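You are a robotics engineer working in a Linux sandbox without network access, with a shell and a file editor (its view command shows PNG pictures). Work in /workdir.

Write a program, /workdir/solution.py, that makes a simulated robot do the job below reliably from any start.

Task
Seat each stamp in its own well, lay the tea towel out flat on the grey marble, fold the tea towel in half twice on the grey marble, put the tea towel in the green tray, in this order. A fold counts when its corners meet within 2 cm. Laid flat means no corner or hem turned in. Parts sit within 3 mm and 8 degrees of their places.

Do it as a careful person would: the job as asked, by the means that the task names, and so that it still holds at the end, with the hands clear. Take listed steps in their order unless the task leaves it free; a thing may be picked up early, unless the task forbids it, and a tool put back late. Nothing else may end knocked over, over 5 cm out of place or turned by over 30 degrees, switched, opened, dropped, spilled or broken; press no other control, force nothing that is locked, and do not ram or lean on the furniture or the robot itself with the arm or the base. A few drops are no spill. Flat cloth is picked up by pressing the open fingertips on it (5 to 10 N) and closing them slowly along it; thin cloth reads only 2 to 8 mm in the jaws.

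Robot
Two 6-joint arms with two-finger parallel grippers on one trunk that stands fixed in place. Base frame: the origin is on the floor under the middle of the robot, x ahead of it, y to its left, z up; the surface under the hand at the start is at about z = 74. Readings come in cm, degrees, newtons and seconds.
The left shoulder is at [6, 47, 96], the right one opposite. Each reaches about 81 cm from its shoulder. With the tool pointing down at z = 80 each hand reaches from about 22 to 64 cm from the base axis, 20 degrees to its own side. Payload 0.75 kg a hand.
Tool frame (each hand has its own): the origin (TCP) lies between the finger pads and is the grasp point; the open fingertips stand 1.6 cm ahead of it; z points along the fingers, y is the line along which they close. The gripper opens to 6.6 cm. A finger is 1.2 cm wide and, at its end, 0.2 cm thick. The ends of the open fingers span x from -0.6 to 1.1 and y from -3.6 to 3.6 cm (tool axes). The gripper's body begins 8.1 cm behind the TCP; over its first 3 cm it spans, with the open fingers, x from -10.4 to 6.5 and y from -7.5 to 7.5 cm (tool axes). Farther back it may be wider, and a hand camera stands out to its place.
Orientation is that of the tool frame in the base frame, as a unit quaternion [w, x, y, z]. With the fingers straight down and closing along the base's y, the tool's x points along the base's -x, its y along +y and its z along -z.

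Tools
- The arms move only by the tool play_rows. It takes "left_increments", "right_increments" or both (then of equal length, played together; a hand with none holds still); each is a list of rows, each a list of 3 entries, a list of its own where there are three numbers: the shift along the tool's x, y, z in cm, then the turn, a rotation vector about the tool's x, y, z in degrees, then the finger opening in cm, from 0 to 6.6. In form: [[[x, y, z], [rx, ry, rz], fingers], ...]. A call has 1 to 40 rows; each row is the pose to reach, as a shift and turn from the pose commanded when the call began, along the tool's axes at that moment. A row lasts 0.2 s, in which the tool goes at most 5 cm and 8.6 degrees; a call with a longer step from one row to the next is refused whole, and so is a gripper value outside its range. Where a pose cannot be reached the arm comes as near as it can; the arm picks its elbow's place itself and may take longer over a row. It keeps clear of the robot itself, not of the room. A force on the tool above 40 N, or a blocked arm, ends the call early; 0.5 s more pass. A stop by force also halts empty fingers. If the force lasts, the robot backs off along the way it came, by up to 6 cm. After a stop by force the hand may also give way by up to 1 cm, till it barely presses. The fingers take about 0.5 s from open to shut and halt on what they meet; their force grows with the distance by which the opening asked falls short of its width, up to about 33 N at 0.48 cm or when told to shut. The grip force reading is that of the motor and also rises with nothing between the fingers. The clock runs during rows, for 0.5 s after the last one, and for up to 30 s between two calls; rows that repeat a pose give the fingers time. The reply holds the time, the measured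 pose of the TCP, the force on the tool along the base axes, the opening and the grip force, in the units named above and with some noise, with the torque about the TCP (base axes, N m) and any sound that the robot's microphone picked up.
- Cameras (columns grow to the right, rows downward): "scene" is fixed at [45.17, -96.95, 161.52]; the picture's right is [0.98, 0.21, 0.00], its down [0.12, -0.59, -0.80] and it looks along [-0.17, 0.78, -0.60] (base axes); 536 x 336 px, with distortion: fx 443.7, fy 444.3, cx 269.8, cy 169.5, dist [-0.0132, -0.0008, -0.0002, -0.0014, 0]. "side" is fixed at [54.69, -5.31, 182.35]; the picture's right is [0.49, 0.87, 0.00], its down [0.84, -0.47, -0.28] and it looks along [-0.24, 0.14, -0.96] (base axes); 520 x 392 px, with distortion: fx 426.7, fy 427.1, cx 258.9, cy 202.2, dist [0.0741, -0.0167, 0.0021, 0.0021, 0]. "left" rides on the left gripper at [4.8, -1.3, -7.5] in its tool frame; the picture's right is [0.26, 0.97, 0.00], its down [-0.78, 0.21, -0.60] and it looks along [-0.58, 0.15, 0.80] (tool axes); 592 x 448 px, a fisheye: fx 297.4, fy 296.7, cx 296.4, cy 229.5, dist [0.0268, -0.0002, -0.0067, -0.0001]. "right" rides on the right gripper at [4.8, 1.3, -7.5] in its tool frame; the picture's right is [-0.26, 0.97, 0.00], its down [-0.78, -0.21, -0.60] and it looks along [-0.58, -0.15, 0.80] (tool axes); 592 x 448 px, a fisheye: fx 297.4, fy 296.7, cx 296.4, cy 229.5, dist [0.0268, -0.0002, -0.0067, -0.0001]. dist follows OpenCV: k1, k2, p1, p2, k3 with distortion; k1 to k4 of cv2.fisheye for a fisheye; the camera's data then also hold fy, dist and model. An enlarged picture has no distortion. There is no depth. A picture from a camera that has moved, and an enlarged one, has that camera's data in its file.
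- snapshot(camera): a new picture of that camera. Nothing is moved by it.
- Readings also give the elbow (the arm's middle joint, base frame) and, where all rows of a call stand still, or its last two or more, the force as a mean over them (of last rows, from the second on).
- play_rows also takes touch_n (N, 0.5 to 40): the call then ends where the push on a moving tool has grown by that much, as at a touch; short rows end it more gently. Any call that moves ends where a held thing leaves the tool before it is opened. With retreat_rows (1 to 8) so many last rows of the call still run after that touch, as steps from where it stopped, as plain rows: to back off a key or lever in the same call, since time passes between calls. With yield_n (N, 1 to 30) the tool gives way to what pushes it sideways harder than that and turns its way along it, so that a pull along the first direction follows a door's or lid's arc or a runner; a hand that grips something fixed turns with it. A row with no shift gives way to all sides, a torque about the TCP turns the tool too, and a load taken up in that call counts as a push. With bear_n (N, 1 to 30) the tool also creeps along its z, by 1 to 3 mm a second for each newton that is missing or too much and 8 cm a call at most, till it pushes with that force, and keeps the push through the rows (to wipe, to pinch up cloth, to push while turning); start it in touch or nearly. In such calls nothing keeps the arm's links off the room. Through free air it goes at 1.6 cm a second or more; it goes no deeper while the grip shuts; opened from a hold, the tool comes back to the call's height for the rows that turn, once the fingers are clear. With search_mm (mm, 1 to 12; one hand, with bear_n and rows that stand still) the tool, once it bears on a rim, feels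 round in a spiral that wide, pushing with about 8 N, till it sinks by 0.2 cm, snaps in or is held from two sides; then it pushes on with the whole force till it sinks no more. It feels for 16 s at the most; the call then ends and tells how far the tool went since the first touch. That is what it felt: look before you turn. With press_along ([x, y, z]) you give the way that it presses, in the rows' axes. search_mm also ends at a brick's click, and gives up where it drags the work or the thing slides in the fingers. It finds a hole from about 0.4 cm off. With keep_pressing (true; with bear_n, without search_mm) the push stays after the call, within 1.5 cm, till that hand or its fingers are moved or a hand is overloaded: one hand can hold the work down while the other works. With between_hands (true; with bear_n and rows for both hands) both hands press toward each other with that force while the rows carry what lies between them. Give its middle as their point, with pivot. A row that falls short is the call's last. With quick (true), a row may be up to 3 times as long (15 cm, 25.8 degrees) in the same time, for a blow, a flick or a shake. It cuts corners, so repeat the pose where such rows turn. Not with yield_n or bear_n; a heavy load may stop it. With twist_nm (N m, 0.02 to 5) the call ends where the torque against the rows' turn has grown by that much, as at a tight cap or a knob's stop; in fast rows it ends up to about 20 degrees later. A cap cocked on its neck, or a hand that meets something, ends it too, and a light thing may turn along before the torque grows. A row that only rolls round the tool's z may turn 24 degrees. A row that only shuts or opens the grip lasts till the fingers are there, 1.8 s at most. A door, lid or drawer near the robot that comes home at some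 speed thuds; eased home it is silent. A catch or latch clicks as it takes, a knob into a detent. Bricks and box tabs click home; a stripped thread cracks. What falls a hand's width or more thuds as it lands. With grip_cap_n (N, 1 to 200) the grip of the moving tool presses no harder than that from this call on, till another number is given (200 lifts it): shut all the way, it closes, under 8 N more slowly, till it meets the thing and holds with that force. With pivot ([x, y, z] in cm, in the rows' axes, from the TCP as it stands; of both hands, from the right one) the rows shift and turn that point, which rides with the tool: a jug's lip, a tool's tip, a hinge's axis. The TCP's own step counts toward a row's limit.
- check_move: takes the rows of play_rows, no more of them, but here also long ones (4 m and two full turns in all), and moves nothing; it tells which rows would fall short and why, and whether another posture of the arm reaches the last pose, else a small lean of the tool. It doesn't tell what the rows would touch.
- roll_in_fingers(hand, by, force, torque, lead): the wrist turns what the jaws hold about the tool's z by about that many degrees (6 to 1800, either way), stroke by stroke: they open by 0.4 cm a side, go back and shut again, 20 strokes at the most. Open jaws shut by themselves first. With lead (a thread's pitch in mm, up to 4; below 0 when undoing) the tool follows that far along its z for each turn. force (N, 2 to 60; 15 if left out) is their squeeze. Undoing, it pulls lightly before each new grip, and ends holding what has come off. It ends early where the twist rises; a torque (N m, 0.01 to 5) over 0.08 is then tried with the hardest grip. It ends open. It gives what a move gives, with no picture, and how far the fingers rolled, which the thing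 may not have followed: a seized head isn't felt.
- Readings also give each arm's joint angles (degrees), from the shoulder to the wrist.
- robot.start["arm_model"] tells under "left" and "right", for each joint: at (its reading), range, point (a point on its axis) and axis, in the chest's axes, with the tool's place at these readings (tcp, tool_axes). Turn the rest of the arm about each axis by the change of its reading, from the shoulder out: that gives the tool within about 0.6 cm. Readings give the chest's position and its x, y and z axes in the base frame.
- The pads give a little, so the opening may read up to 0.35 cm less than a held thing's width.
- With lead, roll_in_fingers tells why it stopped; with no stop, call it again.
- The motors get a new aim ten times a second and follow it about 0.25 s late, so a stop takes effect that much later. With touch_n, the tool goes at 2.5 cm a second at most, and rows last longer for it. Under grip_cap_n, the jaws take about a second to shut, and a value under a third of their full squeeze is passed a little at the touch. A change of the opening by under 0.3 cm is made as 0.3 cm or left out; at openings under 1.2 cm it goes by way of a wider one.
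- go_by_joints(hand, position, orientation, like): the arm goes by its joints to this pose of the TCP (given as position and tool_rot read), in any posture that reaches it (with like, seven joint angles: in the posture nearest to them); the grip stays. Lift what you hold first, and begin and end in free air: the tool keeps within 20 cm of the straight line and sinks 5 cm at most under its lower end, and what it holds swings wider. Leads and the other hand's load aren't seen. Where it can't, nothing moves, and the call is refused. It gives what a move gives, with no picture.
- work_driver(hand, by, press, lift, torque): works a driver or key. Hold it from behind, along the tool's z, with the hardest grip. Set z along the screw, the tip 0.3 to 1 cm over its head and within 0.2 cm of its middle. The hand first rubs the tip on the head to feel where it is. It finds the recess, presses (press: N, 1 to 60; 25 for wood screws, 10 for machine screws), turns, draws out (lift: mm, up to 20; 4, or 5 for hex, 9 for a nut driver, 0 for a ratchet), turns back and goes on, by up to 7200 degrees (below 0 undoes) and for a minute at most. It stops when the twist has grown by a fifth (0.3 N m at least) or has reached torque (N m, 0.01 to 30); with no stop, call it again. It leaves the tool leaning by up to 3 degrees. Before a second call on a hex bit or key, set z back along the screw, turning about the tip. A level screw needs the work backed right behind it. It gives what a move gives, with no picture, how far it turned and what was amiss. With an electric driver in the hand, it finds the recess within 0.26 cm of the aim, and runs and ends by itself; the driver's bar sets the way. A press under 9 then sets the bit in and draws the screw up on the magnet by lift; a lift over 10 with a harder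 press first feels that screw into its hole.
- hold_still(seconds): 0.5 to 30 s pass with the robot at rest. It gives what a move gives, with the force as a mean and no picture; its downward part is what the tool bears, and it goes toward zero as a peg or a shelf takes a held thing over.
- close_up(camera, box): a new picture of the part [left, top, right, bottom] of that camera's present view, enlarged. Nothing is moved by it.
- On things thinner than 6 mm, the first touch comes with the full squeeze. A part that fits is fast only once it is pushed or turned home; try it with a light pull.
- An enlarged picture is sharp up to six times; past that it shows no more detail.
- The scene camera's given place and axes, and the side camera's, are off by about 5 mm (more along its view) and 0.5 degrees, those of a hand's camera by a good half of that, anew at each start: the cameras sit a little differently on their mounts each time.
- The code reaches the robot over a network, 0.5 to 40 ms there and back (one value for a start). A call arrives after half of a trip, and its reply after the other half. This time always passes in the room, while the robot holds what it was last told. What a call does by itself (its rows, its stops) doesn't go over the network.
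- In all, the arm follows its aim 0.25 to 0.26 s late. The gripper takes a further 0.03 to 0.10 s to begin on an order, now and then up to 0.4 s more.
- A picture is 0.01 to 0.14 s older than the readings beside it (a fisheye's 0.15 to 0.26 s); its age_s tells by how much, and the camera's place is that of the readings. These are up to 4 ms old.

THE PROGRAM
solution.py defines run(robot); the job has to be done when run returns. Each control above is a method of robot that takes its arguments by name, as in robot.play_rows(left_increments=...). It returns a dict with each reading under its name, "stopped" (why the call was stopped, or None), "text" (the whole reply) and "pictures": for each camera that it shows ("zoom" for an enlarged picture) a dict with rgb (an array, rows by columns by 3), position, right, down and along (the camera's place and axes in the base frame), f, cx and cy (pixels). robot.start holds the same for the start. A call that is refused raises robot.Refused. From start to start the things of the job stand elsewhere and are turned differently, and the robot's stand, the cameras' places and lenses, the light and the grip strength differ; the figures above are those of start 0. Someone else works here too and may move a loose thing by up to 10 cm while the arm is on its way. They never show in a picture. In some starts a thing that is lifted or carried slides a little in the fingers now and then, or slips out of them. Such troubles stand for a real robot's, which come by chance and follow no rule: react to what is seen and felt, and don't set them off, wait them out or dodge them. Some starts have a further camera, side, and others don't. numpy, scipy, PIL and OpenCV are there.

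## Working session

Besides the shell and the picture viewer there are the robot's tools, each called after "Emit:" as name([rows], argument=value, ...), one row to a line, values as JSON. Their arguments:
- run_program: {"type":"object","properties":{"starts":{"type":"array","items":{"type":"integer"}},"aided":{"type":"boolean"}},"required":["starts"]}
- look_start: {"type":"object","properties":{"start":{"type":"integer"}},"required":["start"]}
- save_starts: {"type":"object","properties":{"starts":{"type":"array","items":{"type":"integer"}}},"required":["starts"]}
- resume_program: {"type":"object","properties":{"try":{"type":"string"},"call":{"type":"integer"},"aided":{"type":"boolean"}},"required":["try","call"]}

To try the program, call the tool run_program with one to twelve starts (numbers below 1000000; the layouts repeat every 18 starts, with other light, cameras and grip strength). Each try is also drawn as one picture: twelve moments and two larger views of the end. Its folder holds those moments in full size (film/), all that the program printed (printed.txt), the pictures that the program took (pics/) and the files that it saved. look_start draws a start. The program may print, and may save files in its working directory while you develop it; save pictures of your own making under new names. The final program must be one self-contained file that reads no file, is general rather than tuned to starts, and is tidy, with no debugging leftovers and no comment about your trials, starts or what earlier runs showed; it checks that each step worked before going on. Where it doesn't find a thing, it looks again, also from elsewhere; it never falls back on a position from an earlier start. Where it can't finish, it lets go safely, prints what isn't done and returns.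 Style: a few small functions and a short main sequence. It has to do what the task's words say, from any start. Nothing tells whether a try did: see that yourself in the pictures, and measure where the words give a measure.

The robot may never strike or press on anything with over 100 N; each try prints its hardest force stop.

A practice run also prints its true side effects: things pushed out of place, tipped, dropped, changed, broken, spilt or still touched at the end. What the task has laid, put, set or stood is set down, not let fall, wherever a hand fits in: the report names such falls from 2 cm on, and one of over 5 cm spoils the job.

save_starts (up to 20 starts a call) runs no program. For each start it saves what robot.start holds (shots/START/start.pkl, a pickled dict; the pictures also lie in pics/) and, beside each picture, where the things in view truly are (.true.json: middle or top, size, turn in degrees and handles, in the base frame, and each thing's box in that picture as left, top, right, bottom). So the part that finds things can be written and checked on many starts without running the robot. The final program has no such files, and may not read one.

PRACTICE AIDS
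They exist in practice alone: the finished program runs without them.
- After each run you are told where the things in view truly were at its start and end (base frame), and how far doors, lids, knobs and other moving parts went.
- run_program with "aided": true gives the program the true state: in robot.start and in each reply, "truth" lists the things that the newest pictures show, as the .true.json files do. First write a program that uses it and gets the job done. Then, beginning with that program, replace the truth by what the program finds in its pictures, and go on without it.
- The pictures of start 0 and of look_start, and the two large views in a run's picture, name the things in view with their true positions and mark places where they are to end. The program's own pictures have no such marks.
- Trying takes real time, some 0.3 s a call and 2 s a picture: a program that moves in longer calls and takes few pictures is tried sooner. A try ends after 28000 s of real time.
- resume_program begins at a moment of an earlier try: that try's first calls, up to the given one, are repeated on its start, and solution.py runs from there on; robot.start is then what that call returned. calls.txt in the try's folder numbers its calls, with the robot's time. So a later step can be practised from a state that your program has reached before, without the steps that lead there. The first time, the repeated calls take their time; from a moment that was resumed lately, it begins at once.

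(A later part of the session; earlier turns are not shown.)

```bash
cd /workdir; cat dev/src/a_core.py
```

```text
"""Seat the biscuit stamps, then spread, fold and put away the tea towel.

Lengths are in cm, angles in degrees, and places in the robot's base frame.
"""
import itertools
from collections import namedtuple

import cv2
import numpy as np
from scipy import ndimage
from scipy.optimize import least_squares, minimize
from scipy.spatial.transform import Rotation as Rot

TABLE = 74.0
HANDS = ("left", "right")
OTHER = {"left": "right", "right": "left"}
SIGN = {"left": -1, "right": 1}
SHOULDER = {"left": np.array([6.0, 47, 96]), "right": np.array([6.0, -47, 96])}
UPPER_ARM, FOREARM, HAND, CRANK = 30.58, 30.0, 19.97, 11.25
LIMITS = np.array([[-175, 175], [-104, 70], [CRANK + 26, 178], [-175, 175], [-105, 126], [-175, 175]])
FINGERTIP = 1.65
OPEN = 6.6


class Trouble(Exception):
    """A step did not work out."""


# ---------------------------------------------------------------- geometry

def vec(*values):
    return np.array(values, float)


def unit(v):
    return np.asarray(v, float) / max(np.linalg.norm(v), 1e-9)


def norm(v):
    return np.linalg.norm(v, axis=-1)


def wrap(angle, period=360):
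    return (angle + period / 2) % period - period / 2


def bearing(v):
    return np.degrees(np.arctan2(v[1], v[0]))


def way(angle):
    return vec(np.cos(np.radians(angle)), np.sin(np.radians(angle)))


def at(point, z):
    return vec(point[0], point[1], z)


def rz(angle):
    return Rot.from_rotvec([0, 0, np.radians(angle)])


def ry(angle):
    return Rot.from_rotvec([0, np.radians(angle), 0])


def tool(yaw, lean=0, toward=None):
    """Fingers down with the camera looking along yaw, then tipped by lean to point toward a bearing."""
    toward = yaw if toward is None else toward
    return rz(toward) * ry(-lean) * rz(yaw - toward) * ry(180)


def heading(hand, point):
    return bearing(np.asarray(point)[:2] - SHOULDER[hand][:2])


def forward(hand, q):
    """Pose of the tool for six joint angles."""
    s = SIGN[hand]
    base = rz(s * q[0])
    fore = base * ry(q[1] + q[2])
    turn = fore * rz(s * q[3]) * ry(q[4]) * rz(s * q[5])
    elbow = SHOULDER[hand] + (base * ry(q[1] + CRANK)).apply([0, 0, UPPER_ARM])
    return elbow + fore.apply([0, 0, FOREARM]) + turn.apply([0, 0, HAND]), turn


def inverse(hand, point, turn, near=None):
    """Joint angles for a pose of the tool, with the wrist as near to a given posture as it can be."""
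    s = SIGN[hand]
    wrist = point - turn.apply([0, 0, HAND]) - SHOULDER[hand]
    span, swing = norm(wrist), bearing(wrist)
    tip = np.degrees(np.arctan2(norm(wrist[:2]), wrist[2]))
    inner, outer = (np.degrees(np.arccos(np.clip((a * a + span * span - b * b) / (2 * a * span), -1, 1)))
                    for a, b in ((UPPER_ARM, FOREARM), (FOREARM, UPPER_ARM)))
    rest = (rz(swing) * ry(tip + outer)).inv() * turn
    along = rest.apply([0, 0, 1])
    roll, bend = bearing(along), np.degrees(np.arccos(np.clip(along[2], -1, 1)))
    postures = []
    for r, b in ((roll, bend), (wrap(roll + 180), -bend)):
        spin = bearing(((rz(r) * ry(b)).inv() * rest).apply([1, 0, 0]))
        postures.append(vec(s * swing, tip - inner - CRANK, inner + outer + CRANK, s * r, b, s * spin))
    return min(postures, key=lambda q: abs(q[3]) if near is None else np.abs(q - near)[3:].sum())


def room(hand, point, turn):
    """How many degrees the tightest joint has left at this pose."""
    q = inverse(hand, point, turn)
    return min((q - LIMITS[:, 0]).min(), (LIMITS[:, 1] - q).min())


def upright(hand, point, yaw=None, least=0):
    """The most upright turn of the tool with which the hand reaches the point."""
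    toward = heading(hand, point)
    turns = [tool(toward if yaw is None else yaw, lean, toward) for lean in np.arange(least, 120, 2)]
    return next((turn for turn in turns if room(hand, point, turn) >= 5), turns[0])


def droop(q, sense):
    """How far short of their commands friction and weight leave joints that last moved in this sense."""
    levers = np.sin(np.radians([q[1] + CRANK, q[1] + q[2], q[1] + q[2] + q[4]]))
    rising = vec(-0.16, 0.7 * levers[0] - 0.2, -0.15, -0.06, -0.15, -0.22)
    falling = vec(0.16, 0.25 + levers @ [1.65, 1.2, 0.3], 0.75, 0.06, 0.3, 0.22)
    return (rising + falling + sense * (rising - falling)) / 2


# ---------------------------------------------------------------- the robot

class Arms:
    """The robot, driven by the true poses of its tools rather than by the motors' readings."""

    def __init__(self, robot):
        self.robot, self.read = robot, dict(robot.start)
        self.error = {h: np.zeros(12) for h in HANDS}
        self.grip = {h: OPEN for h in HANDS}
        self.sense = {h: np.zeros(6) for h in HANDS}
        self.sent, self.aim, self.moving = {}, {}, False
        for hand in HANDS:
            self.forget_aim(hand)

    def motor_pose(self, hand):
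        w, x, y, z = self.read[hand + "_tool_rot"]
        return vec(*self.read[hand + "_position"]), Rot.from_quat([x, y, z, w])

    def motor_joints(self, hand):
        return inverse(hand, *self.motor_pose(hand), np.delete(self.read[hand + "_joint angles"], 2))

    def joints(self, hand):
        return self.motor_joints(hand) + self.error[hand][:6]

    def pose(self, hand):
        return forward(hand, self.joints(hand))

    def goal(self, hand):
        return forward(hand, self.aim[hand])

    def gap(self, hand):
        return self.read[hand + "_finger_gap"]

    def forget_aim(self, hand):
        """The robot has dropped its command for the place where the hand now is."""
        self.sent[hand], self.aim[hand] = self.motor_joints(hand), self.joints(hand)

    def recover_aim(self, hand):
        """Tell the robot's present command from where the hand hangs after a move through free air."""
        self.aim[hand] = self.joints(hand)
        self.sent[hand] = self.motor_joints(hand) - droop(self.aim[hand], self.sense[hand])

    def call(self, control, **arguments):
        reply = getattr(self.robot, control)(**arguments)
        self.read.update(reply)
        self.moving = control != "hold_still"
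        return reply

    def wait(self, seconds=0.5):
        self.call("hold_still", seconds=seconds)

    def command(self, hand, q, before):
        """Motor angles that bring the joints from before to q."""
        change = q - before
        self.sense[hand] = np.where(np.abs(change) > 0.02, np.sign(change), self.sense[hand])
        return q - self.error[hand][:6] - droop(q, self.sense[hand])

    def send(self, rows, **options):
        """Play rows of motor angles and opening. False if the robot stopped early."""
        table = {h: np.vstack([np.r_[self.sent[h], self.grip[h]], rows[h]]) for h in rows}
        parts = 1
        for hand, t in table.items():
            poses = [forward(hand, q) for q in t]
            steps = [max(norm(b[0] - a[0]) / 4.4, np.degrees((a[1].inv() * b[1]).magnitude()) / 7.6) for a, b in zip(poses, poses[1:])]
            parts = np.maximum(parts, np.maximum(steps, np.abs(np.diff(t, axis=0)).max(1) / 15))
        ticks = np.r_[0, np.cumsum(np.ceil(parts))]
        for first in np.arange(0, ticks[-1], 40):
            now = np.arange(first + 1, min(first + 40, ticks[-1]) + 1)
            increments = {}
            for hand, t in table.items():
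                origin, axes = forward(hand, self.sent[hand])
                increments[hand + "_increments"] = played = []
                for row in np.transpose([np.interp(now, ticks, column) for column in t.T]):
                    point, turn = forward(hand, row)
                    played.append([axes.inv().apply(point - origin).tolist(),
                                   np.degrees((axes.inv() * turn).as_rotvec()).tolist(), float(np.clip(row[6], 0, OPEN))])
                self.sent[hand], self.grip[hand] = row[:6], row[6]
            reply = self.call("play_rows", **increments, **options)
            cut = bool(reply["stopped"]) or "out of reach" in reply["text"]
            if cut or "bear_n" in options:
                for hand in rows:
                    self.forget_aim(hand)
            if cut:
                return False
        return True

    def follow(self, paths, step=2.5, **options):
        """Take the hands together along straight lines through (point, turn, opening); None keeps a value."""
        last = {h: (*self.goal(h), self.grip[h]) for h in paths}
        rows = {h: [] for h in paths}
        for stage in zip(*paths.values()):
            ends = {h: [old if new is None else new for new, old in zip(stop, last[h])] for h, stop in zip(paths, stage)}
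            swings = {h: (last[h][1].inv() * ends[h][1]).as_rotvec() for h in paths}
            count = int(np.ceil(max(max(norm(ends[h][0] - last[h][0]) / step, np.degrees(norm(swings[h])) / 7, 0.5)
                                    for h in paths)))
            for hand, share in itertools.product(paths, np.arange(1, count + 1) / count):
                (p0, turn, g0), (p1, _, g1) = last[hand], ends[hand]
                q = inverse(hand, p0 + share * (p1 - p0), turn * Rot.from_rotvec(share * swings[hand]), self.aim[hand])
                rows[hand].append(np.r_[self.command(hand, q, self.aim[hand]), g0 + share * (g1 - g0)])
                self.aim[hand] = q
            last = ends
        return self.send(rows, **options)

    def move(self, hand, point=None, turn=None, grip=None, **options):
        return self.follow({hand: [(point, turn, grip)]}, **options)

    def shift(self, hand, by, **options):
        return self.move(hand, self.goal(hand)[0] + by, **options)

    def fingers(self, hand, *openings, **options):
        return self.send({hand: [np.r_[self.sent[hand], g] for g in openings]}, **options)

    def jump(self, hand, point, turn):
        """Go through free air by the joints, which also changes the arm's posture where needed."""
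        q = inverse(hand, point, turn)
        motors = self.command(hand, q, self.joints(hand))
        position, axes = forward(hand, motors)
        reply = self.call("go_by_joints", hand=hand, position=position.tolist(),
                          orientation=np.roll(axes.as_quat(), 1).tolist(), like=np.insert(motors, 2, 0).tolist())
        self.sent[hand], self.aim[hand] = motors, q
        if reply["stopped"]:
            self.forget_aim(hand)
        return not reply["stopped"]

    def sink(self, hand, point, give=0.55):
        """Go down to a point in stages. False if the hand is held up on the way."""
        start = self.goal(hand)[0]
        stages = max(1, int(np.ceil(norm(point - start) / 1.8)))
        for share in np.arange(1, stages + 1) / stages:
            if not self.move(hand, start + share * (point - start), step=0.7) or self.pose(hand)[0][2] > self.goal(hand)[0][2] + give:
                return False
        return True

    def lower_onto(self, hand, point, turn, within=0.05, tries=3):
        """Come down to a point from just above it, anew and corrected until the hand is really there."""
        aim, back = point, at(0.6 * way(heading(hand, point) + 135), 1.6)
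        for _ in range(tries):
            if not self.follow({hand: [(aim + back, turn, None), (aim + back / 3, None, None), (aim, None, None)]}, step=0.9):
                return False
            miss = point - self.pose(hand)[0]
            if norm(miss * [1, 1, 0.2]) < within:
                break
            aim = aim + 0.8 * miss
        return True

    def park(self, hand):
        point = vec(26, -58 * SIGN[hand], 104)
        self.jump(hand, point, upright(hand, point))

    def look(self, hand, around=None):
        """A picture from a hand's camera, with its true place; enlarged to the given points, if any."""
        if self.moving:
            self.wait()
        if around is None:
            picture = self.robot.snapshot(camera=hand)["pictures"][hand]
        else:
            spots = project(self.camera(hand), around)
            size = vec(*self.robot.start["pictures"][hand]["rgb"].shape[1::-1])
            box = np.r_[np.clip(spots.min(0), 0, size - 40), np.clip(spots.max(0), 40, size)]
            picture = self.robot.close_up(camera=hand, box=box.tolist())["pictures"]["zoom"]
        return corrected(dict(picture, rgb=brightened(picture["rgb"])), hand, self.motor_joints(hand), self.error[hand])

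    def camera(self, hand):
        """Where the hand's camera now is, without taking a picture."""
        first = Arms(self.robot).motor_pose(hand)
        picture = carried(self.robot.start["pictures"][hand], first, self.motor_pose(hand))
        return corrected(picture, hand, self.motor_joints(hand), self.error[hand])


# ---------------------------------------------------------------- cameras

def brightened(rgb):
    """The picture as it is, or smoothed and scaled up if the camera gave it far too little light."""
    level = np.percentile(rgb, 75)
    return rgb if level > 70 else np.uint8(np.minimum(cv2.GaussianBlur(np.float32(rgb), (0, 0), 1) * 160 / max(level, 1), 255))


def carried(camera, old, new):
    """The camera after the frame that it rides on has gone from one pose to another."""
    turn = new[1] * old[1].inv()
    axes = {name: turn.apply(vec(*camera[name])) for name in ("right", "down", "along")}
    return dict(camera, position=new[0] + turn.apply(camera["position"] - old[0]), **axes)


def corrected(camera, hand, q, error):
    """A hand camera's true place, given the errors of the six joints and of its mount."""
    point, turn = forward(hand, q + error[:6])
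    true = point + turn.apply(error[6:9]), turn * Rot.from_rotvec(np.radians(error[9:]))
    return carried(camera, forward(hand, q), true)


def project(camera, points):
    """Pixels at which points show."""
    offset = np.asarray(points, float) - camera["position"]
    x, y, z = (offset @ camera[name] for name in ("right", "down", "along"))
    k = camera.get("dist")
    if camera.get("model") == "fisheye":
        r = np.hypot(x, y) + 1e-9
        t = np.minimum(np.arctan2(r, z), 1.4)
        bent = t * np.polyval([*k[::-1], 1], t * t) / r
        u, v = x * bent, y * bent
    else:
        u, v = x / np.maximum(z, 1e-3), y / np.maximum(z, 1e-3)
        if k is not None:
            r2 = np.minimum(u * u + v * v, 1)
            g = np.polyval([k[4], k[1], k[0], 1], r2)
            u, v = u * g + 2 * k[2] * u * v + k[3] * (r2 + 2 * u * u), v * g + k[2] * (r2 + 2 * v * v) + 2 * k[3] * u * v
    return np.stack([camera["f"] * u + camera["cx"], camera.get("fy", camera["f"]) * v + camera["cy"]], -1)


def grid(low, high, z, scale):
    """Points of a level plane: rows run along x and columns along y, scale to the cm."""
    x, y = np.meshgrid(np.arange(low[0], high[0], 1 / scale), np.arange(low[1], high[1], 1 / scale), indexing="ij")
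    return np.dstack([x, y, np.full_like(x, z)])


def redraw(camera, points):
    """The colours that the picture shows at a grid of points; black outside of it."""
    spots = project(camera, points).astype(np.float32)
    return cv2.remap(np.asarray(camera["rgb"]), spots[..., 0], spots[..., 1], cv2.INTER_LINEAR)


def blueness(rgb):
    return np.log((rgb[..., 2] + 8.0) / (rgb[..., 0] + 8.0))


# ---------------------------------------------------------------- calibration

CALIBRATION_VIEWS = [(32, 4, 93, 0, 0), (42, 10, 94, 85, 0), (50, 5, 96, 0, 30),
                     (44, 9, 90, -85, 10), (36, 12, 101, 40, 0), (46, 0, 92, -40, 20)]


def table_marks(picture):
    """Distinct spots in the grain of the worktop: their places and their looks."""
    centre = picture["position"]
    points = grid(centre - 30, centre + 30, TABLE, 8)
    rgb = redraw(picture, points)
    grey = np.log(rgb.mean(2, dtype=np.float32) + 10)
    grain = np.uint8(np.clip(128 + 700 * (cv2.GaussianBlur(grey, (0, 0), 1) - cv2.GaussianBlur(grey, (0, 0), 10)), 0, 255))
    plain = (rgb.min(2) > 40) & (np.abs(blueness(rgb)) < 0.7) & (norm((points - centre)[..., :2]) < 1.7 * (centre[2] - TABLE))
    sift = cv2.SIFT_create(1500, contrastThreshold=0.015)
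    found = sift.detect(grain, cv2.erode(np.uint8(plain), np.ones((13, 13))))
    marks, looks = sift.compute(grain, [cv2.KeyPoint(*spot, size, 0, 0, octave)
                                        for spot, size, octave in {(m.pt, m.size, m.octave) for m in found}])
    return points[0, 0] + np.reshape([[m.pt[1] / 8, m.pt[0] / 8, 0] for m in marks], (-1, 3)), looks


def same_marks(first, second):
    """Places of the marks that two pictures share."""
    (here, a), (there, b) = first, second
    if min(len(here), len(there)) < 5:
        return here[:0], there[:0]
    unlike = (a * a).sum(1)[:, None] + (b * b).sum(1) - 2 * a @ b.T
    unlike[norm(here[:, None] - there) > 7] = 1e9
    best, two = unlike.argmin(1), np.partition(unlike, 1, axis=1)
    sure = (two[:, 0] < 0.55 * two[:, 1]) & (two[:, 1] < 1e9) & (unlike.argmin(0)[best] == np.arange(len(best)))
    return here[sure], there[best[sure]]


def fit_errors(views):
    """Joint and mount errors of both arms that make all views agree, and how many marks then do."""
    pairs = [(i, j, *same_marks(views[i][3], views[j][3])) for i, j in itertools.combinations(range(len(views)), 2)]
    spread = np.tile([1.5, 1, 1, 4, 2, 4] + [0.3] * 6, 2)

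    def misses(errors):
        seen = [(picture, corrected(picture, hand, q, errors.reshape(2, 12)[HANDS.index(hand)])) for hand, q, picture, _ in views]
        turns = [np.linalg.solve(*([c["right"], c["down"], c["along"]] for c in pair)) for pair in seen]

        def on_table(i, marks):
            rays, eye = (marks - seen[i][0]["position"]) @ turns[i], seen[i][1]["position"]
            return eye[:2] + rays[:, :2] * (TABLE - eye[2]) / rays[:, 2:]
        return np.vstack([on_table(i, a) - on_table(j, b) for i, j, a, b in pairs])

    errors = np.zeros(24)
    for tolerance in (3, 1.5, 0.7, 0.3, 0.15, 0.1, 0.1):
        trust = 1 / np.sqrt(1 + (norm(misses(errors)) / tolerance) ** 2)[:, None]
        errors = least_squares(lambda e: np.r_[(trust * misses(e)).ravel(), 0.3 * e / spread], errors, max_nfev=3).x
    return errors.reshape(2, 12), int((norm(misses(errors)) < 0.25).sum())


def calibrate(arms):
    """Learn how the tools truly stand, from views of the worktop in varied postures."""
    views = []
    arms.park("right")
    for extra in (0, 8):
        for hand in HANDS:
            for x, y, z, spin, lean in CALIBRATION_VIEWS:
                point = vec(x, -SIGN[hand] * (y + extra) + 8, z + extra / 2)
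                arms.jump(hand, point, upright(hand, point, heading(hand, point) + spin, lean))
                picture = arms.look(hand)
                views.append((hand, arms.motor_joints(hand), picture, table_marks(picture)))
            arms.park(hand)
        errors, agreeing = fit_errors(views)
        if agreeing > 300:
            arms.error = dict(zip(HANDS, errors))
            for hand in HANDS:
                arms.aim[hand] = arms.joints(hand)
            return [corrected(picture, hand, q, arms.error[hand]) for hand, q, picture, _ in views]
    raise Trouble("the hand cameras could not be calibrated")
```

```bash
cd /workdir; cat dev/src/d_clothsee.py
```

```text
# ---------------------------------------------------------------- seeing marble, tray and towel

MARBLE, TRAY, TRAY_RIM, TRAY_FLOOR = vec(38, 50), vec(27, 20.5), TABLE + 2.2, TABLE + 0.4
LENGTH, WIDTH, BLUE_STRIPE, WHITE_STRIPE = 44.0, 30.2, 3.2, 1.2
WORKTOP = vec(12, -40), vec(72, 80)
SCALE = 6

Corner = namedtuple("Corner", "score place along across")


def disc(radius):
    return cv2.getStructuringElement(cv2.MORPH_ELLIPSE, (2 * round(radius * SCALE) + 1,) * 2)


def largest(mask):
    parts, count = ndimage.label(mask)
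    return parts == 1 + np.argmax(np.bincount(parts.ravel(), minlength=2)[1:])


def rectangle(places):
    """Middle, size and bearing of the long side of the smallest rectangle round some places."""
    middle, size, angle = cv2.minAreaRect(np.float32(places[:, :2]))
    return vec(*middle), vec(max(size), min(size)), wrap(angle + 90 * (size[1] > size[0]), 180)


def see_marble(picture):
    """Middle of the marble, as the oblong with the best border of grey against wood, and that border's contrast."""
    points = grid(*WORKTOP, TABLE, SCALE)
    rgb = redraw(picture, points)
    warmth = np.where(rgb.max(2) > 40, np.clip(-blueness(rgb), -0.05, 0.45), 0.15)
    rows, columns = np.int32(MARBLE * SCALE)
    border = np.pad(np.pad(np.zeros((rows - 2 * SCALE, columns - 2 * SCALE)), SCALE, constant_values=-1), SCALE, constant_values=1)
    contrast = cv2.filter2D(warmth, -1, border - border.mean() * np.abs(border) / np.abs(border).mean()) / (border > 0).sum()
    return points[np.unravel_index(contrast.argmax(), contrast.shape)][:2], contrast.max()


def see_tray(picture):
    """Middle, size and bearing of the largest green thing; None if there is none."""
    points = grid(*WORKTOP, TRAY_RIM, SCALE)
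    red, green, blue = np.moveaxis(np.log(cv2.GaussianBlur(redraw(picture, points), (0, 0), 1) + np.float32(8)), 2, 0)
    mask = ndimage.binary_opening((green - red > 0.17) & (green - blue > 0.12 * (green - red)), disc(0.2))
    mask &= largest(cv2.dilate(np.uint8(mask), disc(1.5)))
    return rectangle(points[mask]) if mask.sum() > 60 * SCALE ** 2 else None


class Towel:
    """The towel as a picture shows it on the worktop, between two corners of a box."""

    def __init__(self, picture, low, high, height=TABLE):
        self.points = grid(low, high, height + 0.1, SCALE)
        self.rgb = cv2.GaussianBlur(redraw(picture, self.points), (0, 0), 0.7)
        level = np.log(self.rgb + np.float32(8))
        tint = np.minimum(level[..., 2] - level[..., 0], 3 * (level[..., 2] - level[..., 1]))
        grey = (np.abs(tint) < 0.25) & (self.rgb.min(2) > 40)
        cast, light = (np.median(values[grey]) if grey.any() else 0 for values in (tint, self.rgb.max(2)))
        self.hidden = ndimage.binary_opening((self.rgb.max(2) <= 0.45 * light) & (tint < cast + 0.4), disc(0.4))
        blue = ndimage.binary_opening((tint > cast + 0.25) & (level[..., 1] > level[..., 0]) & ~self.hidden, disc(0.3))
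        self.shape = ndimage.binary_fill_holes(largest(cv2.morphologyEx(np.uint8(blue), cv2.MORPH_CLOSE, disc(1.2))))
        self.blue = blue & self.shape
        self.places = self.points[self.shape][:, :2]
        if len(self.places) < 5 * SCALE ** 2:
            raise Trouble("the towel is not where it was expected")
        self.edge = max(cv2.findContours(np.uint8(self.shape), cv2.RETR_EXTERNAL, cv2.CHAIN_APPROX_NONE)[0], key=len)[:, 0, ::-1]
        self.outline = self.points[tuple(self.edge.T)][:, :2]

    def corners(self):
        """What looks most like corners of its blue part, best first, with the ways along the long and the short side."""
        u, v = np.meshgrid(np.arange(-2.9, 7, 0.4), np.arange(-1.9, 4, 0.4), indexing="ij")
        inside = (u > 0) & (v > 0)
        stripe = inside & (u % (BLUE_STRIPE + WHITE_STRIPE) < BLUE_STRIPE)
        near = np.exp(-np.hypot(u, v) / 4)
        weights = sum(share * part * near / near[part].sum() for share, part in ((1, stripe), (-0.3, inside & ~stripe), (-1.5, ~inside)))
        blue = np.pad(np.float32(self.blue), 9 * SCALE)
        covered = np.pad(np.float32(self.shape | self.hidden), 9 * SCALE, constant_values=1)
        turns, scores = list(itertools.product(range(0, 360, 6), (90, -90))), []
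        for angle, side in turns:
            offsets = np.int32(np.round(SCALE * (u[..., None] * way(angle) + v[..., None] * way(angle + side) + 9)))
            scores.append(sum(image[tuple(np.moveaxis(self.edge[:, None] + offsets[part], 2, 0))] @ weights[part]
                              for image, part in ((blue, inside), (covered, ~inside))))
        scores, places, found = np.array(scores), self.outline, []
        while scores.max() > 0.3:
            turn, spot = np.unravel_index(scores.argmax(), scores.shape)
            found.append(Corner(scores.max(), places[spot], way(turns[turn][0]), way(sum(turns[turn]))))
            scores[:, norm(places - places[spot]) < 4] = 0
        return found

    def frame(self, facing=90):
        """Middle and size of the rectangle round its blue part, and the ways along the long and the short side."""
        middle, size, angle = rectangle(self.places)
        angle = wrap(angle - facing, 180) + facing
        return middle, size, way(angle), way(angle - 90)

    def quadrilateral(self, facing=90):
        """Where straight lines along its four sides meet, in order round it, a long side first."""
        middle, size, along, across = self.frame(facing)
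        lines = []
        for out, (reach, half) in zip((along, across, -along, -across), itertools.cycle((size / 2, size[::-1] / 2))):
            side = way(bearing(out) + 90)
            depth, place = (self.outline - middle) @ out, (self.outline - middle) @ side
            near = (depth > max(reach - 4, 0)) & (np.abs(place) < half - 2)
            slope, offset = np.polyfit(place[near], depth[near], 1) if near.sum() > 10 else (0, reach)
            lines.append(np.r_[out - slope * side, offset])
        return np.array([middle + np.linalg.solve([a[:2], b[:2]], [a[2], b[2]]) for a, b in zip(lines, np.roll(lines, -1, 0))])

    def misfit(self, length, width):
        """By how many cm, at worst, it differs from a whole rectangle of this size."""
        tips = self.quadrilateral()
        sides = norm(np.roll(tips, -1, 0) - tips) - [length, width, length, width]
        bulges = [cv2.pointPolygonTest(np.float32(tips), place.tolist(), True) for place in self.outline[::3]]
        return max(np.abs(sides).max() / 1.3, np.abs(bulges).max(), max(norm(self.outline - tip).min() for tip in tips))

    def colours(self, places):
        rows, columns = np.moveaxis((places - self.points[0, 0, :2]) * SCALE, -1, 0).astype(np.float32)
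        return np.log(cv2.remap(self.rgb, columns, rows, cv2.INTER_LINEAR) + np.float32(8))

    def hem_end(self):
        """1 if, lying flat, it has its white hem at the left end, else -1."""
        a, b, c, d = self.quadrilateral()
        unlike = []
        for ends, out in (((a, d), unit(a - b)), ((b, c), unit(b - a))):
            line = np.linspace(*ends, 60)[3:-3, None]
            beyond, stripe = (self.colours(line + np.outer(start + vec(0.4, 0.6, 0.8), out)) for start in (0, -BLUE_STRIPE - WHITE_STRIPE))
            unlike.append(np.abs(beyond - stripe).mean())
        self.unlike = unlike
        return 1 if unlike[0] < unlike[1] else -1

    def white_stripe(self, point, along):
        """The place on the middle line of the white stripe that is nearest to a point."""
        offsets = self.points[self.blue][:, :2] - point
        phases = offsets[norm(offsets) < 6.6] @ along * 2 * np.pi / (BLUE_STRIPE + WHITE_STRIPE)
        taper = np.cos(norm(offsets[norm(offsets) < 6.6]) / 6.6 * np.pi / 2)
        return point + along * np.angle(-taper @ np.exp(1j * phases)) * (BLUE_STRIPE + WHITE_STRIPE) / (2 * np.pi)

    def middle_across(self, point, along):
        """The place midway between its two edges, in the band of 4 cm that crosses it at a point."""
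        across = way(bearing(along) + 90)
        offsets = (self.places[np.abs((self.places - point) @ along) < 2] - point) @ across
        if len(offsets) < 20 * SCALE ** 2:
            raise Trouble("the towel is no longer where it was")
        low, high = np.percentile(offsets, (2, 98))
        return point + across * (low + high) / 2
```

```bash
cd /workdir; cat dev/src/e_cloth.py dev/src/f_fold.py
```

```text
# ---------------------------------------------------------------- handling cloth

TIPS = vec(0.25, 0, FINGERTIP)
INWARD = {"left": -90, "right": 90}
BITE, BESIDE, INSET = 1.6, 1.2, 1.2
BLUE_LENGTH = LENGTH - WHITE_STRIPE
SPAN = BLUE_LENGTH - 2 * INSET


def box(middle, half):
    return np.array([at(middle + np.multiply(half, signs), TABLE) for signs in itertools.product((-1, 0, 1), repeat=2)])


def in_clear_view(arms, hand, pose, points):
    """Whether the hand's camera, with the tool at this pose, has the points before its fingers."""
    camera = carried(arms.camera(hand), arms.pose(hand), pose)
    tips = project(camera, pose[0] + pose[1].apply([[1.1, -3.3, FINGERTIP], [1.1, 3.3, FINGERTIP]]))
    spots = project(camera, points)
    return spots.min() > 0 and np.all(spots[:, 1] < np.polyval(np.polyfit(*tips.T, 1), spots[:, 0]))


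def overlook(arms, hand, points, yaw=0):
    """A picture of these points, from as low and as nearly overhead as will show them all."""
    centre, yaw = points.mean(0)[:2], yaw + 15 * SIGN[hand]
    for height, back in itertools.product(range(87, 130, 4), range(-2, 30, 2)):
        place = at(centre - back * way(yaw) - max(height - 93, 0) / 2.5 * way(heading(hand, centre)), height)
        turn = upright(hand, place, yaw)
        if in_clear_view(arms, hand, (place, turn), points):
            break
    arms.fingers(hand, OPEN)
    arms.jump(hand, place, turn)
    return arms.look(hand, points)


def find_tray(arms, near):
    for offset in ((0, 0), (0, 0), (0, 14), (0, -16), (0, -32)):
        seen = see_tray(overlook(arms, "left", box(near + offset, TRAY / 2 + 3), -90))
        if seen and np.abs(seen[1] - TRAY).max() < 1.5:
            return seen[0], seen[2]
        near = seen[0] if seen else near
    raise Trouble("the green tray was not found")


class Site:
    """Where the marble and the tray are, and the stretch of marble that the tray leaves free."""

    def __init__(self, arms):
        arms.park("right")
        sightings = []
        for y in (15, 30, 0, -15):
            sightings.append(see_marble(overlook(arms, "left", box(vec(41, y), MARBLE / 2 + 2))))
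            self.marble, contrast = max(sightings, key=lambda seen: seen[1])
            if contrast > 0.12:
                break
        self.tray, self.tray_turn = find_tray(arms, self.marble + [0, 32])
        self.edge = self.marble[0] - MARBLE[0] / 2 - 2
        self.low = self.marble[1] - MARBLE[1] / 2
        self.middle = min(self.marble[1], (self.low + placed(box(vec(0, 0), TRAY / 2 - [1, 0]), np.r_[self.tray, 0, self.tray_turn, 0, 0])[:, 1].min()) / 2)

    def off_tray(self, places):
        """How far outside of the tray's rim places are."""
        return (np.abs((places - self.tray) @ np.transpose([way(self.tray_turn), way(self.tray_turn + 90)])) - TRAY / 2).max(-1)

    def is_open(self, spot):
        """Whether the fingers can come down on the worktop here."""
        return spot[0] > self.edge + 5.6 and spot[1] > self.low + 0.3 and self.off_tray(spot) > 1


def survey(arms, site):
    arms.park("right")
    area = box(site.marble, MARBLE / 2 + [2, 1])
    return Towel(overlook(arms, "left", area), area[0] - 4, area[-1] + 4)


def tips_at(hand, point, yaw=None):
    """The stop of a path that has the fingertips at a point."""
    turn = upright(hand, point + [0, 0, FINGERTIP], yaw)
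    return point - turn.apply(TIPS), turn, None


def carry(arms, paths, step=2.0):
    """Follow paths with cloth in the hands."""
    if not arms.follow(paths, step):
        raise Trouble("the arms were held up")
    if not all(holds_cloth(arms, hand) for hand in paths):
        raise Trouble("the towel slipped out of the fingers")


def holds_cloth(arms, hand):
    return arms.grip[hand] == 0 and arms.gap(hand) > 0.07


def pinch_turn(hand, spot, yaw, towards):
    """The most upright turn, leaning toward one of these bearings, with which the fingertips reach a spot."""
    turns = (tool(yaw, lean, toward) for lean in range(0, 36, 2) for toward in towards)
    return next((turn for turn in turns if room(hand, at(spot, TABLE) - turn.apply(TIPS), turn) >= 4), None)


def pinch(arms, hand, spot, turn, width, force=6, thickness=0.3):
    """Press the open fingertips on the cloth and close them along it."""
    slant = width / 2 * abs(turn.apply([0, 1, 0])[2])
    point = at(spot, TABLE + 0.5 + thickness + slant) - turn.apply(TIPS)
    here, over = arms.goal(hand)[0], point + [0, 0, 5]
    arms.follow({hand: [(at(over, max(here[2], over[2])), upright(hand, at(over, max(here[2], over[2]))), width), (over, turn, None)]})
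    if not arms.sink(hand, point, 1 + thickness):
        raise Trouble("the fingers met something beside the towel")
    press = dict(bear_n=force, press_along=turn.inv().apply([0, 0, -1]).tolist())
    arms.fingers(hand, *[width] * 5, **press)
    for _ in range(3):
        if arms.fingers(hand, arms.gap(hand) * 2 / 3, arms.gap(hand) / 3, 0, 0, **press):
            break
    arms.grip[hand] = 0


def lift(arms, *hands):
    """Raise the pinched cloth a little. False if a hand comes up empty."""
    arms.follow({hand: [(arms.goal(hand)[0] + [0, 0, 3], None, None)] for hand in hands}, step=1)
    for hand in HANDS:
        arms.recover_aim(hand)
    return all(holds_cloth(arms, hand) for hand in hands)


def let_go(arms, *hands, ahead=2.0):
    """Open the fingers and draw them off the cloth, over the edge that they held."""
    goals = {hand: arms.goal(hand)[0] for hand in hands}
    arms.follow({hand: [(None, None, 2.0)] * 3 + [(goals[hand] + [ahead, 0, 1.2], None, None)] for hand in hands}, step=0.8)
    arms.follow({hand: [tips_at(hand, goals[hand] + [ahead / 2, 0, 8], INWARD[hand])[:2] + (OPEN,)] for hand in hands})


def lay(arms, site, lanes, depth, reach, low=1.7):
    """Hang the cloth before the worktop and draw it up over the edge until the fingertips are at x = reach."""
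    path = [(site.edge + 4, depth + 3), (site.edge - 4, depth + 2), (site.edge - 4, depth - 3.5),
            (site.edge + 2, depth - 6), (reach - 11, low + 3), (reach, low)]
    carry(arms, {hand: [tips_at(hand, vec(x, y, TABLE + z), INWARD[hand]) for (x, z), y in zip(path, np.broadcast_to(lane, 6))]
                 for hand, lane in lanes.items()}, step=1.8)


def set_down(arms, site):
    """Lower whatever the hands still hold onto the marble, and open them."""
    holding = [hand for hand in HANDS if holds_cloth(arms, hand)]
    for hand in HANDS:
        if hand not in holding:
            arms.follow({hand: [(None, None, 3.0), (at(arms.goal(hand)[0], max(arms.goal(hand)[0][2], 88)), None, OPEN)]})
            arms.park(hand)
    if holding:
        places = {"left": vec(38, site.middle + 8), "right": vec(34, site.low + 10)}
        arms.follow({hand: [tips_at(hand, at(places[hand], z), INWARD[hand]) for z in (100, TABLE + 5)] for hand in holding})
        let_go(arms, *holding)


# ---------------------------------------------------------------- spreading the towel

def corner_grip(site, hand, corner):
    """Spot and turn for taking the long edge by a corner, one finger on the cloth and one beside it; None if out of reach."""
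    spot = corner.place + INSET * corner.along + (BITE - BESIDE) / 2 * corner.across
    inward = bearing(corner.across)
    turn = pinch_turn(hand, spot, bearing(corner.along), [inward + np.clip(wrap(heading(hand, spot) - inward), -90, 90)])
    return (spot, turn) if turn is not None and site.is_open(spot) else None


def take_corner(arms, site, hand, near, reach, suits=lambda corner: True):
    """Pick up the best corner that a close look shows within some cm of a place. False if there is none."""
    for bite in (0, 0.5, 1.2):
        for _ in range(3):
            picture = view_from_above(arms, hand, near, 88 + reach / 2, 0, box(near, reach + 5))
            corners = [c for c in Towel(picture, near - reach - 7, near + reach + 7).corners()
                       if c.score > 0.45 and norm(c.place - near) < reach and suits(c) and corner_grip(site, hand, c)]
            if not corners:
                return False
            corner, centred = corners[0], norm(corners[0].place - near) < 3
            near, reach = corner.place, 4
            if centred:
                break
        spot, turn = corner_grip(site, hand, corner)
        pinch(arms, hand, spot + bite / 2 * corner.across, turn, BITE + BESIDE + bite)
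        if lift(arms, hand):
            return True
        arms.fingers(hand, OPEN)
    return False


def take_fold(arms, site, towel):
    """Pinch the towel with the left hand where it comes nearest to the tray."""
    inner = towel.points[cv2.erode(np.uint8(towel.shape), disc(1.5)) > 0][:, :2]
    for spot in sorted(inner[::7], key=site.off_tray):
        turn = pinch_turn("left", spot, site.tray_turn - 90, [-90])
        if turn is not None and site.is_open(spot) and site.off_tray(spot) > 3:
            view_from_above(arms, "left", spot, 90)
            pinch(arms, "left", spot, turn, 4.0, thickness=1.5)
            return lift(arms, "left")
    return False


def trail(arms, site, twist):
    """Let the towel hang from the left hand, then lay its lower end out before the right hand; gives that place."""
    land = vec(33, max(site.low + 8, 0))
    tips = arms.goal("left")[0]
    hang, end = at(land, TABLE + 55), at(land + 26 * way(60), TABLE + 31)
    carry(arms, {"left": [tips_at("left", at(tips, max(tips[2], TABLE + 28))), tips_at("left", hang, heading("left", hang) + twist)]}, step=2.5)
    arms.wait(1)
    carry(arms, {"left": [tips_at("left", end, heading("left", end) + twist)]})
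    return land


def long_edge(site, towel):
    """Two corners with a long edge between them that the hands can reach; None if there are none."""
    corners = [corner for corner in towel.corners() if corner.score > 0.5]
    for left, right in itertools.permutations(corners, 2):
        chord = left.place - right.place
        if (34 < norm(chord) < LENGTH + 1 and chord[1] > 20 and min(right.along @ unit(chord), -left.along @ unit(chord)) > 0.7
                and left.across @ right.across > 0.3 and corner_grip(site, "left", left) and corner_grip(site, "right", right)):
            return {"right": right, "left": left}
    return None


def take_two_corners(arms, site, towel):
    """Get a corner into each hand."""
    pair = long_edge(site, towel)
    if pair and take_corner(arms, site, "left", pair["left"].place, 4) and take_corner(arms, site, "right", pair["right"].place, 4):
        return
    if not holds_cloth(arms, "left"):
        on_tray = site.off_tray(towel.places).min() < 0.3
        corners = [] if on_tray else [corner for corner in towel.corners() if corner_grip(site, "left", corner)]
        corners.sort(key=lambda corner: -corner.score - 0.02 * site.off_tray(corner.place))
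        if not (any(take_corner(arms, site, "left", corner.place, 4) for corner in corners[:2]) or take_fold(arms, site, towel)):
            raise Trouble("the towel could not be picked up")
    for twist in (0, 100, -100):
        arms.park("right")
        if take_corner(arms, site, "right", trail(arms, site, twist) + [0, 3], 12):
            return
    raise Trouble("no second corner of the towel was found")


def stretch(arms, site):
    """Hang the towel between the hands and part them until it is taut; gives their distance then."""
    def apart(poses):
        return norm(np.subtract(*[point + turn.apply(TIPS) for point, turn in map(poses, HANDS)]))

    right = vec(site.edge + 8, site.middle - SPAN / 2, TABLE + 33)
    first = np.clip(apart(arms.pose) - 1, 24, SPAN - 3)
    ends = {"right": right, "left": right + [0, first, 0]}
    halfway = {hand: at((arms.goal(hand)[0] + ends[hand]) / 2, TABLE + 24) for hand in HANDS}
    carry(arms, {hand: [tips_at(hand, halfway[hand]), tips_at(hand, ends[hand], INWARD[hand])] for hand in HANDS})
    for span in np.arange(first + 1.4, 52, 1.4):
        carry(arms, {"left": [tips_at("left", right + [0, span, 0], INWARD["left"])], "right": [(None, None, None)]})
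        if apart(arms.goal) - apart(arms.pose) > 0.9:
            break
    return apart(arms.pose)


def lay_out(arms, site, span):
    """Lay the hanging towel across the marble."""
    right = site.middle - SPAN / 2
    widths = np.r_[[span - 0.8] * 4, [min(span - 0.8, SPAN)] * 2]
    lay(arms, site, {"right": right, "left": right + widths}, WIDTH - BITE, site.edge + 34, low=3)


def spread(arms, site):
    """Lay the towel out flat; gives how it then lies."""
    for _ in range(4):
        towel = survey(arms, site)
        if towel.misfit(BLUE_LENGTH, WIDTH) < 1.0:
            return towel
        try:
            take_two_corners(arms, site, towel)
            for _ in range(3):
                span = stretch(arms, site)
                lay_out(arms, site, span)
                if SPAN - 6 < span < SPAN + 2.5:
                    break
                let_go(arms, "left")
                released, held = arms.goal("left")[0][:2], arms.goal("right")[0][:2]
                if not take_corner(arms, site, "left", vec(site.edge + 12, site.middle + 12), 14,
                                   lambda corner: norm(corner.place - held) > WIDTH + 2 and norm(corner.place - released) > 12):
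                    break
            let_go(arms, *[hand for hand in HANDS if holds_cloth(arms, hand)])
        except Trouble as trouble:
            print(f"{trouble}; starting anew")
            set_down(arms, site)
    raise Trouble("the towel could not be laid flat")
# ---------------------------------------------------------------- folding the towel

def level_turn(hand, spot, yaw):
    """A turn for pinching with both fingertips on the cloth."""
    turn = pinch_turn(hand, spot, yaw, [yaw, yaw + 180])
    if turn is None:
        raise Trouble("the towel lies out of reach")
    return turn


def fold_lengthwise(arms, site, towel):
    """Lift the flat towel by the two ends of its long middle line and lay it down double."""
    middle, size, along, _ = towel.frame()
    spots = {}
    for hand in ("right", "left"):
        inward = SIGN[hand] * along
        near = middle - (size[0] / 2 - 2.2) * inward
        seen = Towel(overlook(arms, hand, box(near, (WIDTH / 2 + 1.5, 2.5)), INWARD[hand]), near - 20, near + 20)
        spots[hand] = seen.middle_across(near, along)
        pinch(arms, hand, spots[hand], level_turn(hand, spots[hand], bearing(inward)), 3.2)
    if not lift(arms, *HANDS):
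        raise Trouble("the towel's ends were not both caught")
    half = norm(spots["left"] - spots["right"]) / 2 - 0.2
    lanes = {hand: spots["left"][1] / 2 + spots["right"][1] / 2 - SIGN[hand] * half for hand in HANDS}
    carry(arms, {hand: [tips_at(hand, vec(middle[0] - 2, lanes[hand], TABLE + 17), INWARD[hand])] for hand in HANDS})
    lay(arms, site, lanes, WIDTH / 2 - 1.2, site.edge + 25)
    let_go(arms, *HANDS)
    strip = survey(arms, site)
    if strip.misfit(BLUE_LENGTH, WIDTH / 2) > 1.5:
        raise Trouble("the first fold is not straight")
    return strip


def fold_across(arms, site, strip, hem):
    """Lift the doubled towel by its middle and lay it down in four layers."""
    middle, _, along, across = strip.frame()
    seen = Towel(overlook(arms, "left", box(middle, (WIDTH / 4 + 1.5, 7))), middle - 12, middle + 12)
    spot = seen.white_stripe(seen.middle_across(middle, along), along) + (hem * WHITE_STRIPE / 2 - 0.5) * along
    pinch(arms, "left", spot, level_turn("left", spot, bearing(across)), 6.0, force=10)
    if not lift(arms, "left"):
        raise Trouble("the towel's middle was not caught")
    carry(arms, {"left": [tips_at("left", at(spot, TABLE + 24), bearing(across)), tips_at("left", vec(32, site.middle, TABLE + 24), -90)]})
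    lay(arms, site, {"left": site.middle}, LENGTH / 2 - 2.5, site.edge + 28)
    let_go(arms, "left")
    packet = see_packet(arms, vec(site.edge + 20, site.middle))
    if packet.misfit(LENGTH / 2 - WHITE_STRIPE, WIDTH / 2) > 2.0:
        raise Trouble("the second fold is not straight")
    return packet


def see_packet(arms, near):
    return Towel(overlook(arms, "left", box(near, (14, 10)), -90), near - 20, near + 20, TABLE + 0.5)


def put_in_tray(arms, site, packet, hem):
    """Take the folded towel by its last fold and draw it over the rim into the tray."""
    site.tray, site.tray_turn = find_tray(arms, site.tray)
    middle, size, along, across = see_packet(arms, packet.frame()[0]).frame(0)
    spot = middle + (size[0] / 2 + (hem > 0) * WHITE_STRIPE - 0.9) * along
    pinch(arms, "left", spot, level_turn("left", spot, bearing(across)), 4.4, force=10, thickness=1.5)
    if not lift(arms, "left"):
        raise Trouble("the folded towel was not caught")
    into, yaw = way(site.tray_turn), site.tray_turn - 90
    before = site.tray - (site.tray[0] - site.edge) / into[0] * into
    carry(arms, {"left": [tips_at("left", at(spot - 6 * along, TABLE + 13), -90), tips_at("left", at(spot - 17 * along, TABLE + 25), -90)]})
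    path = [(before + 6 * into, 25), (before - 3.5 * into, 22), (before - 3.5 * into, 16.5), (before + 2 * into, 14),
            (site.tray - 3 * into, 7), (site.tray + 8 * into, 2.2)]
    carry(arms, {"left": [tips_at("left", at(place, TABLE + z), yaw) for place, z in path]}, step=1.5)
    let_go(arms, "left", ahead=1)
    return see_packet(arms, site.tray)
```

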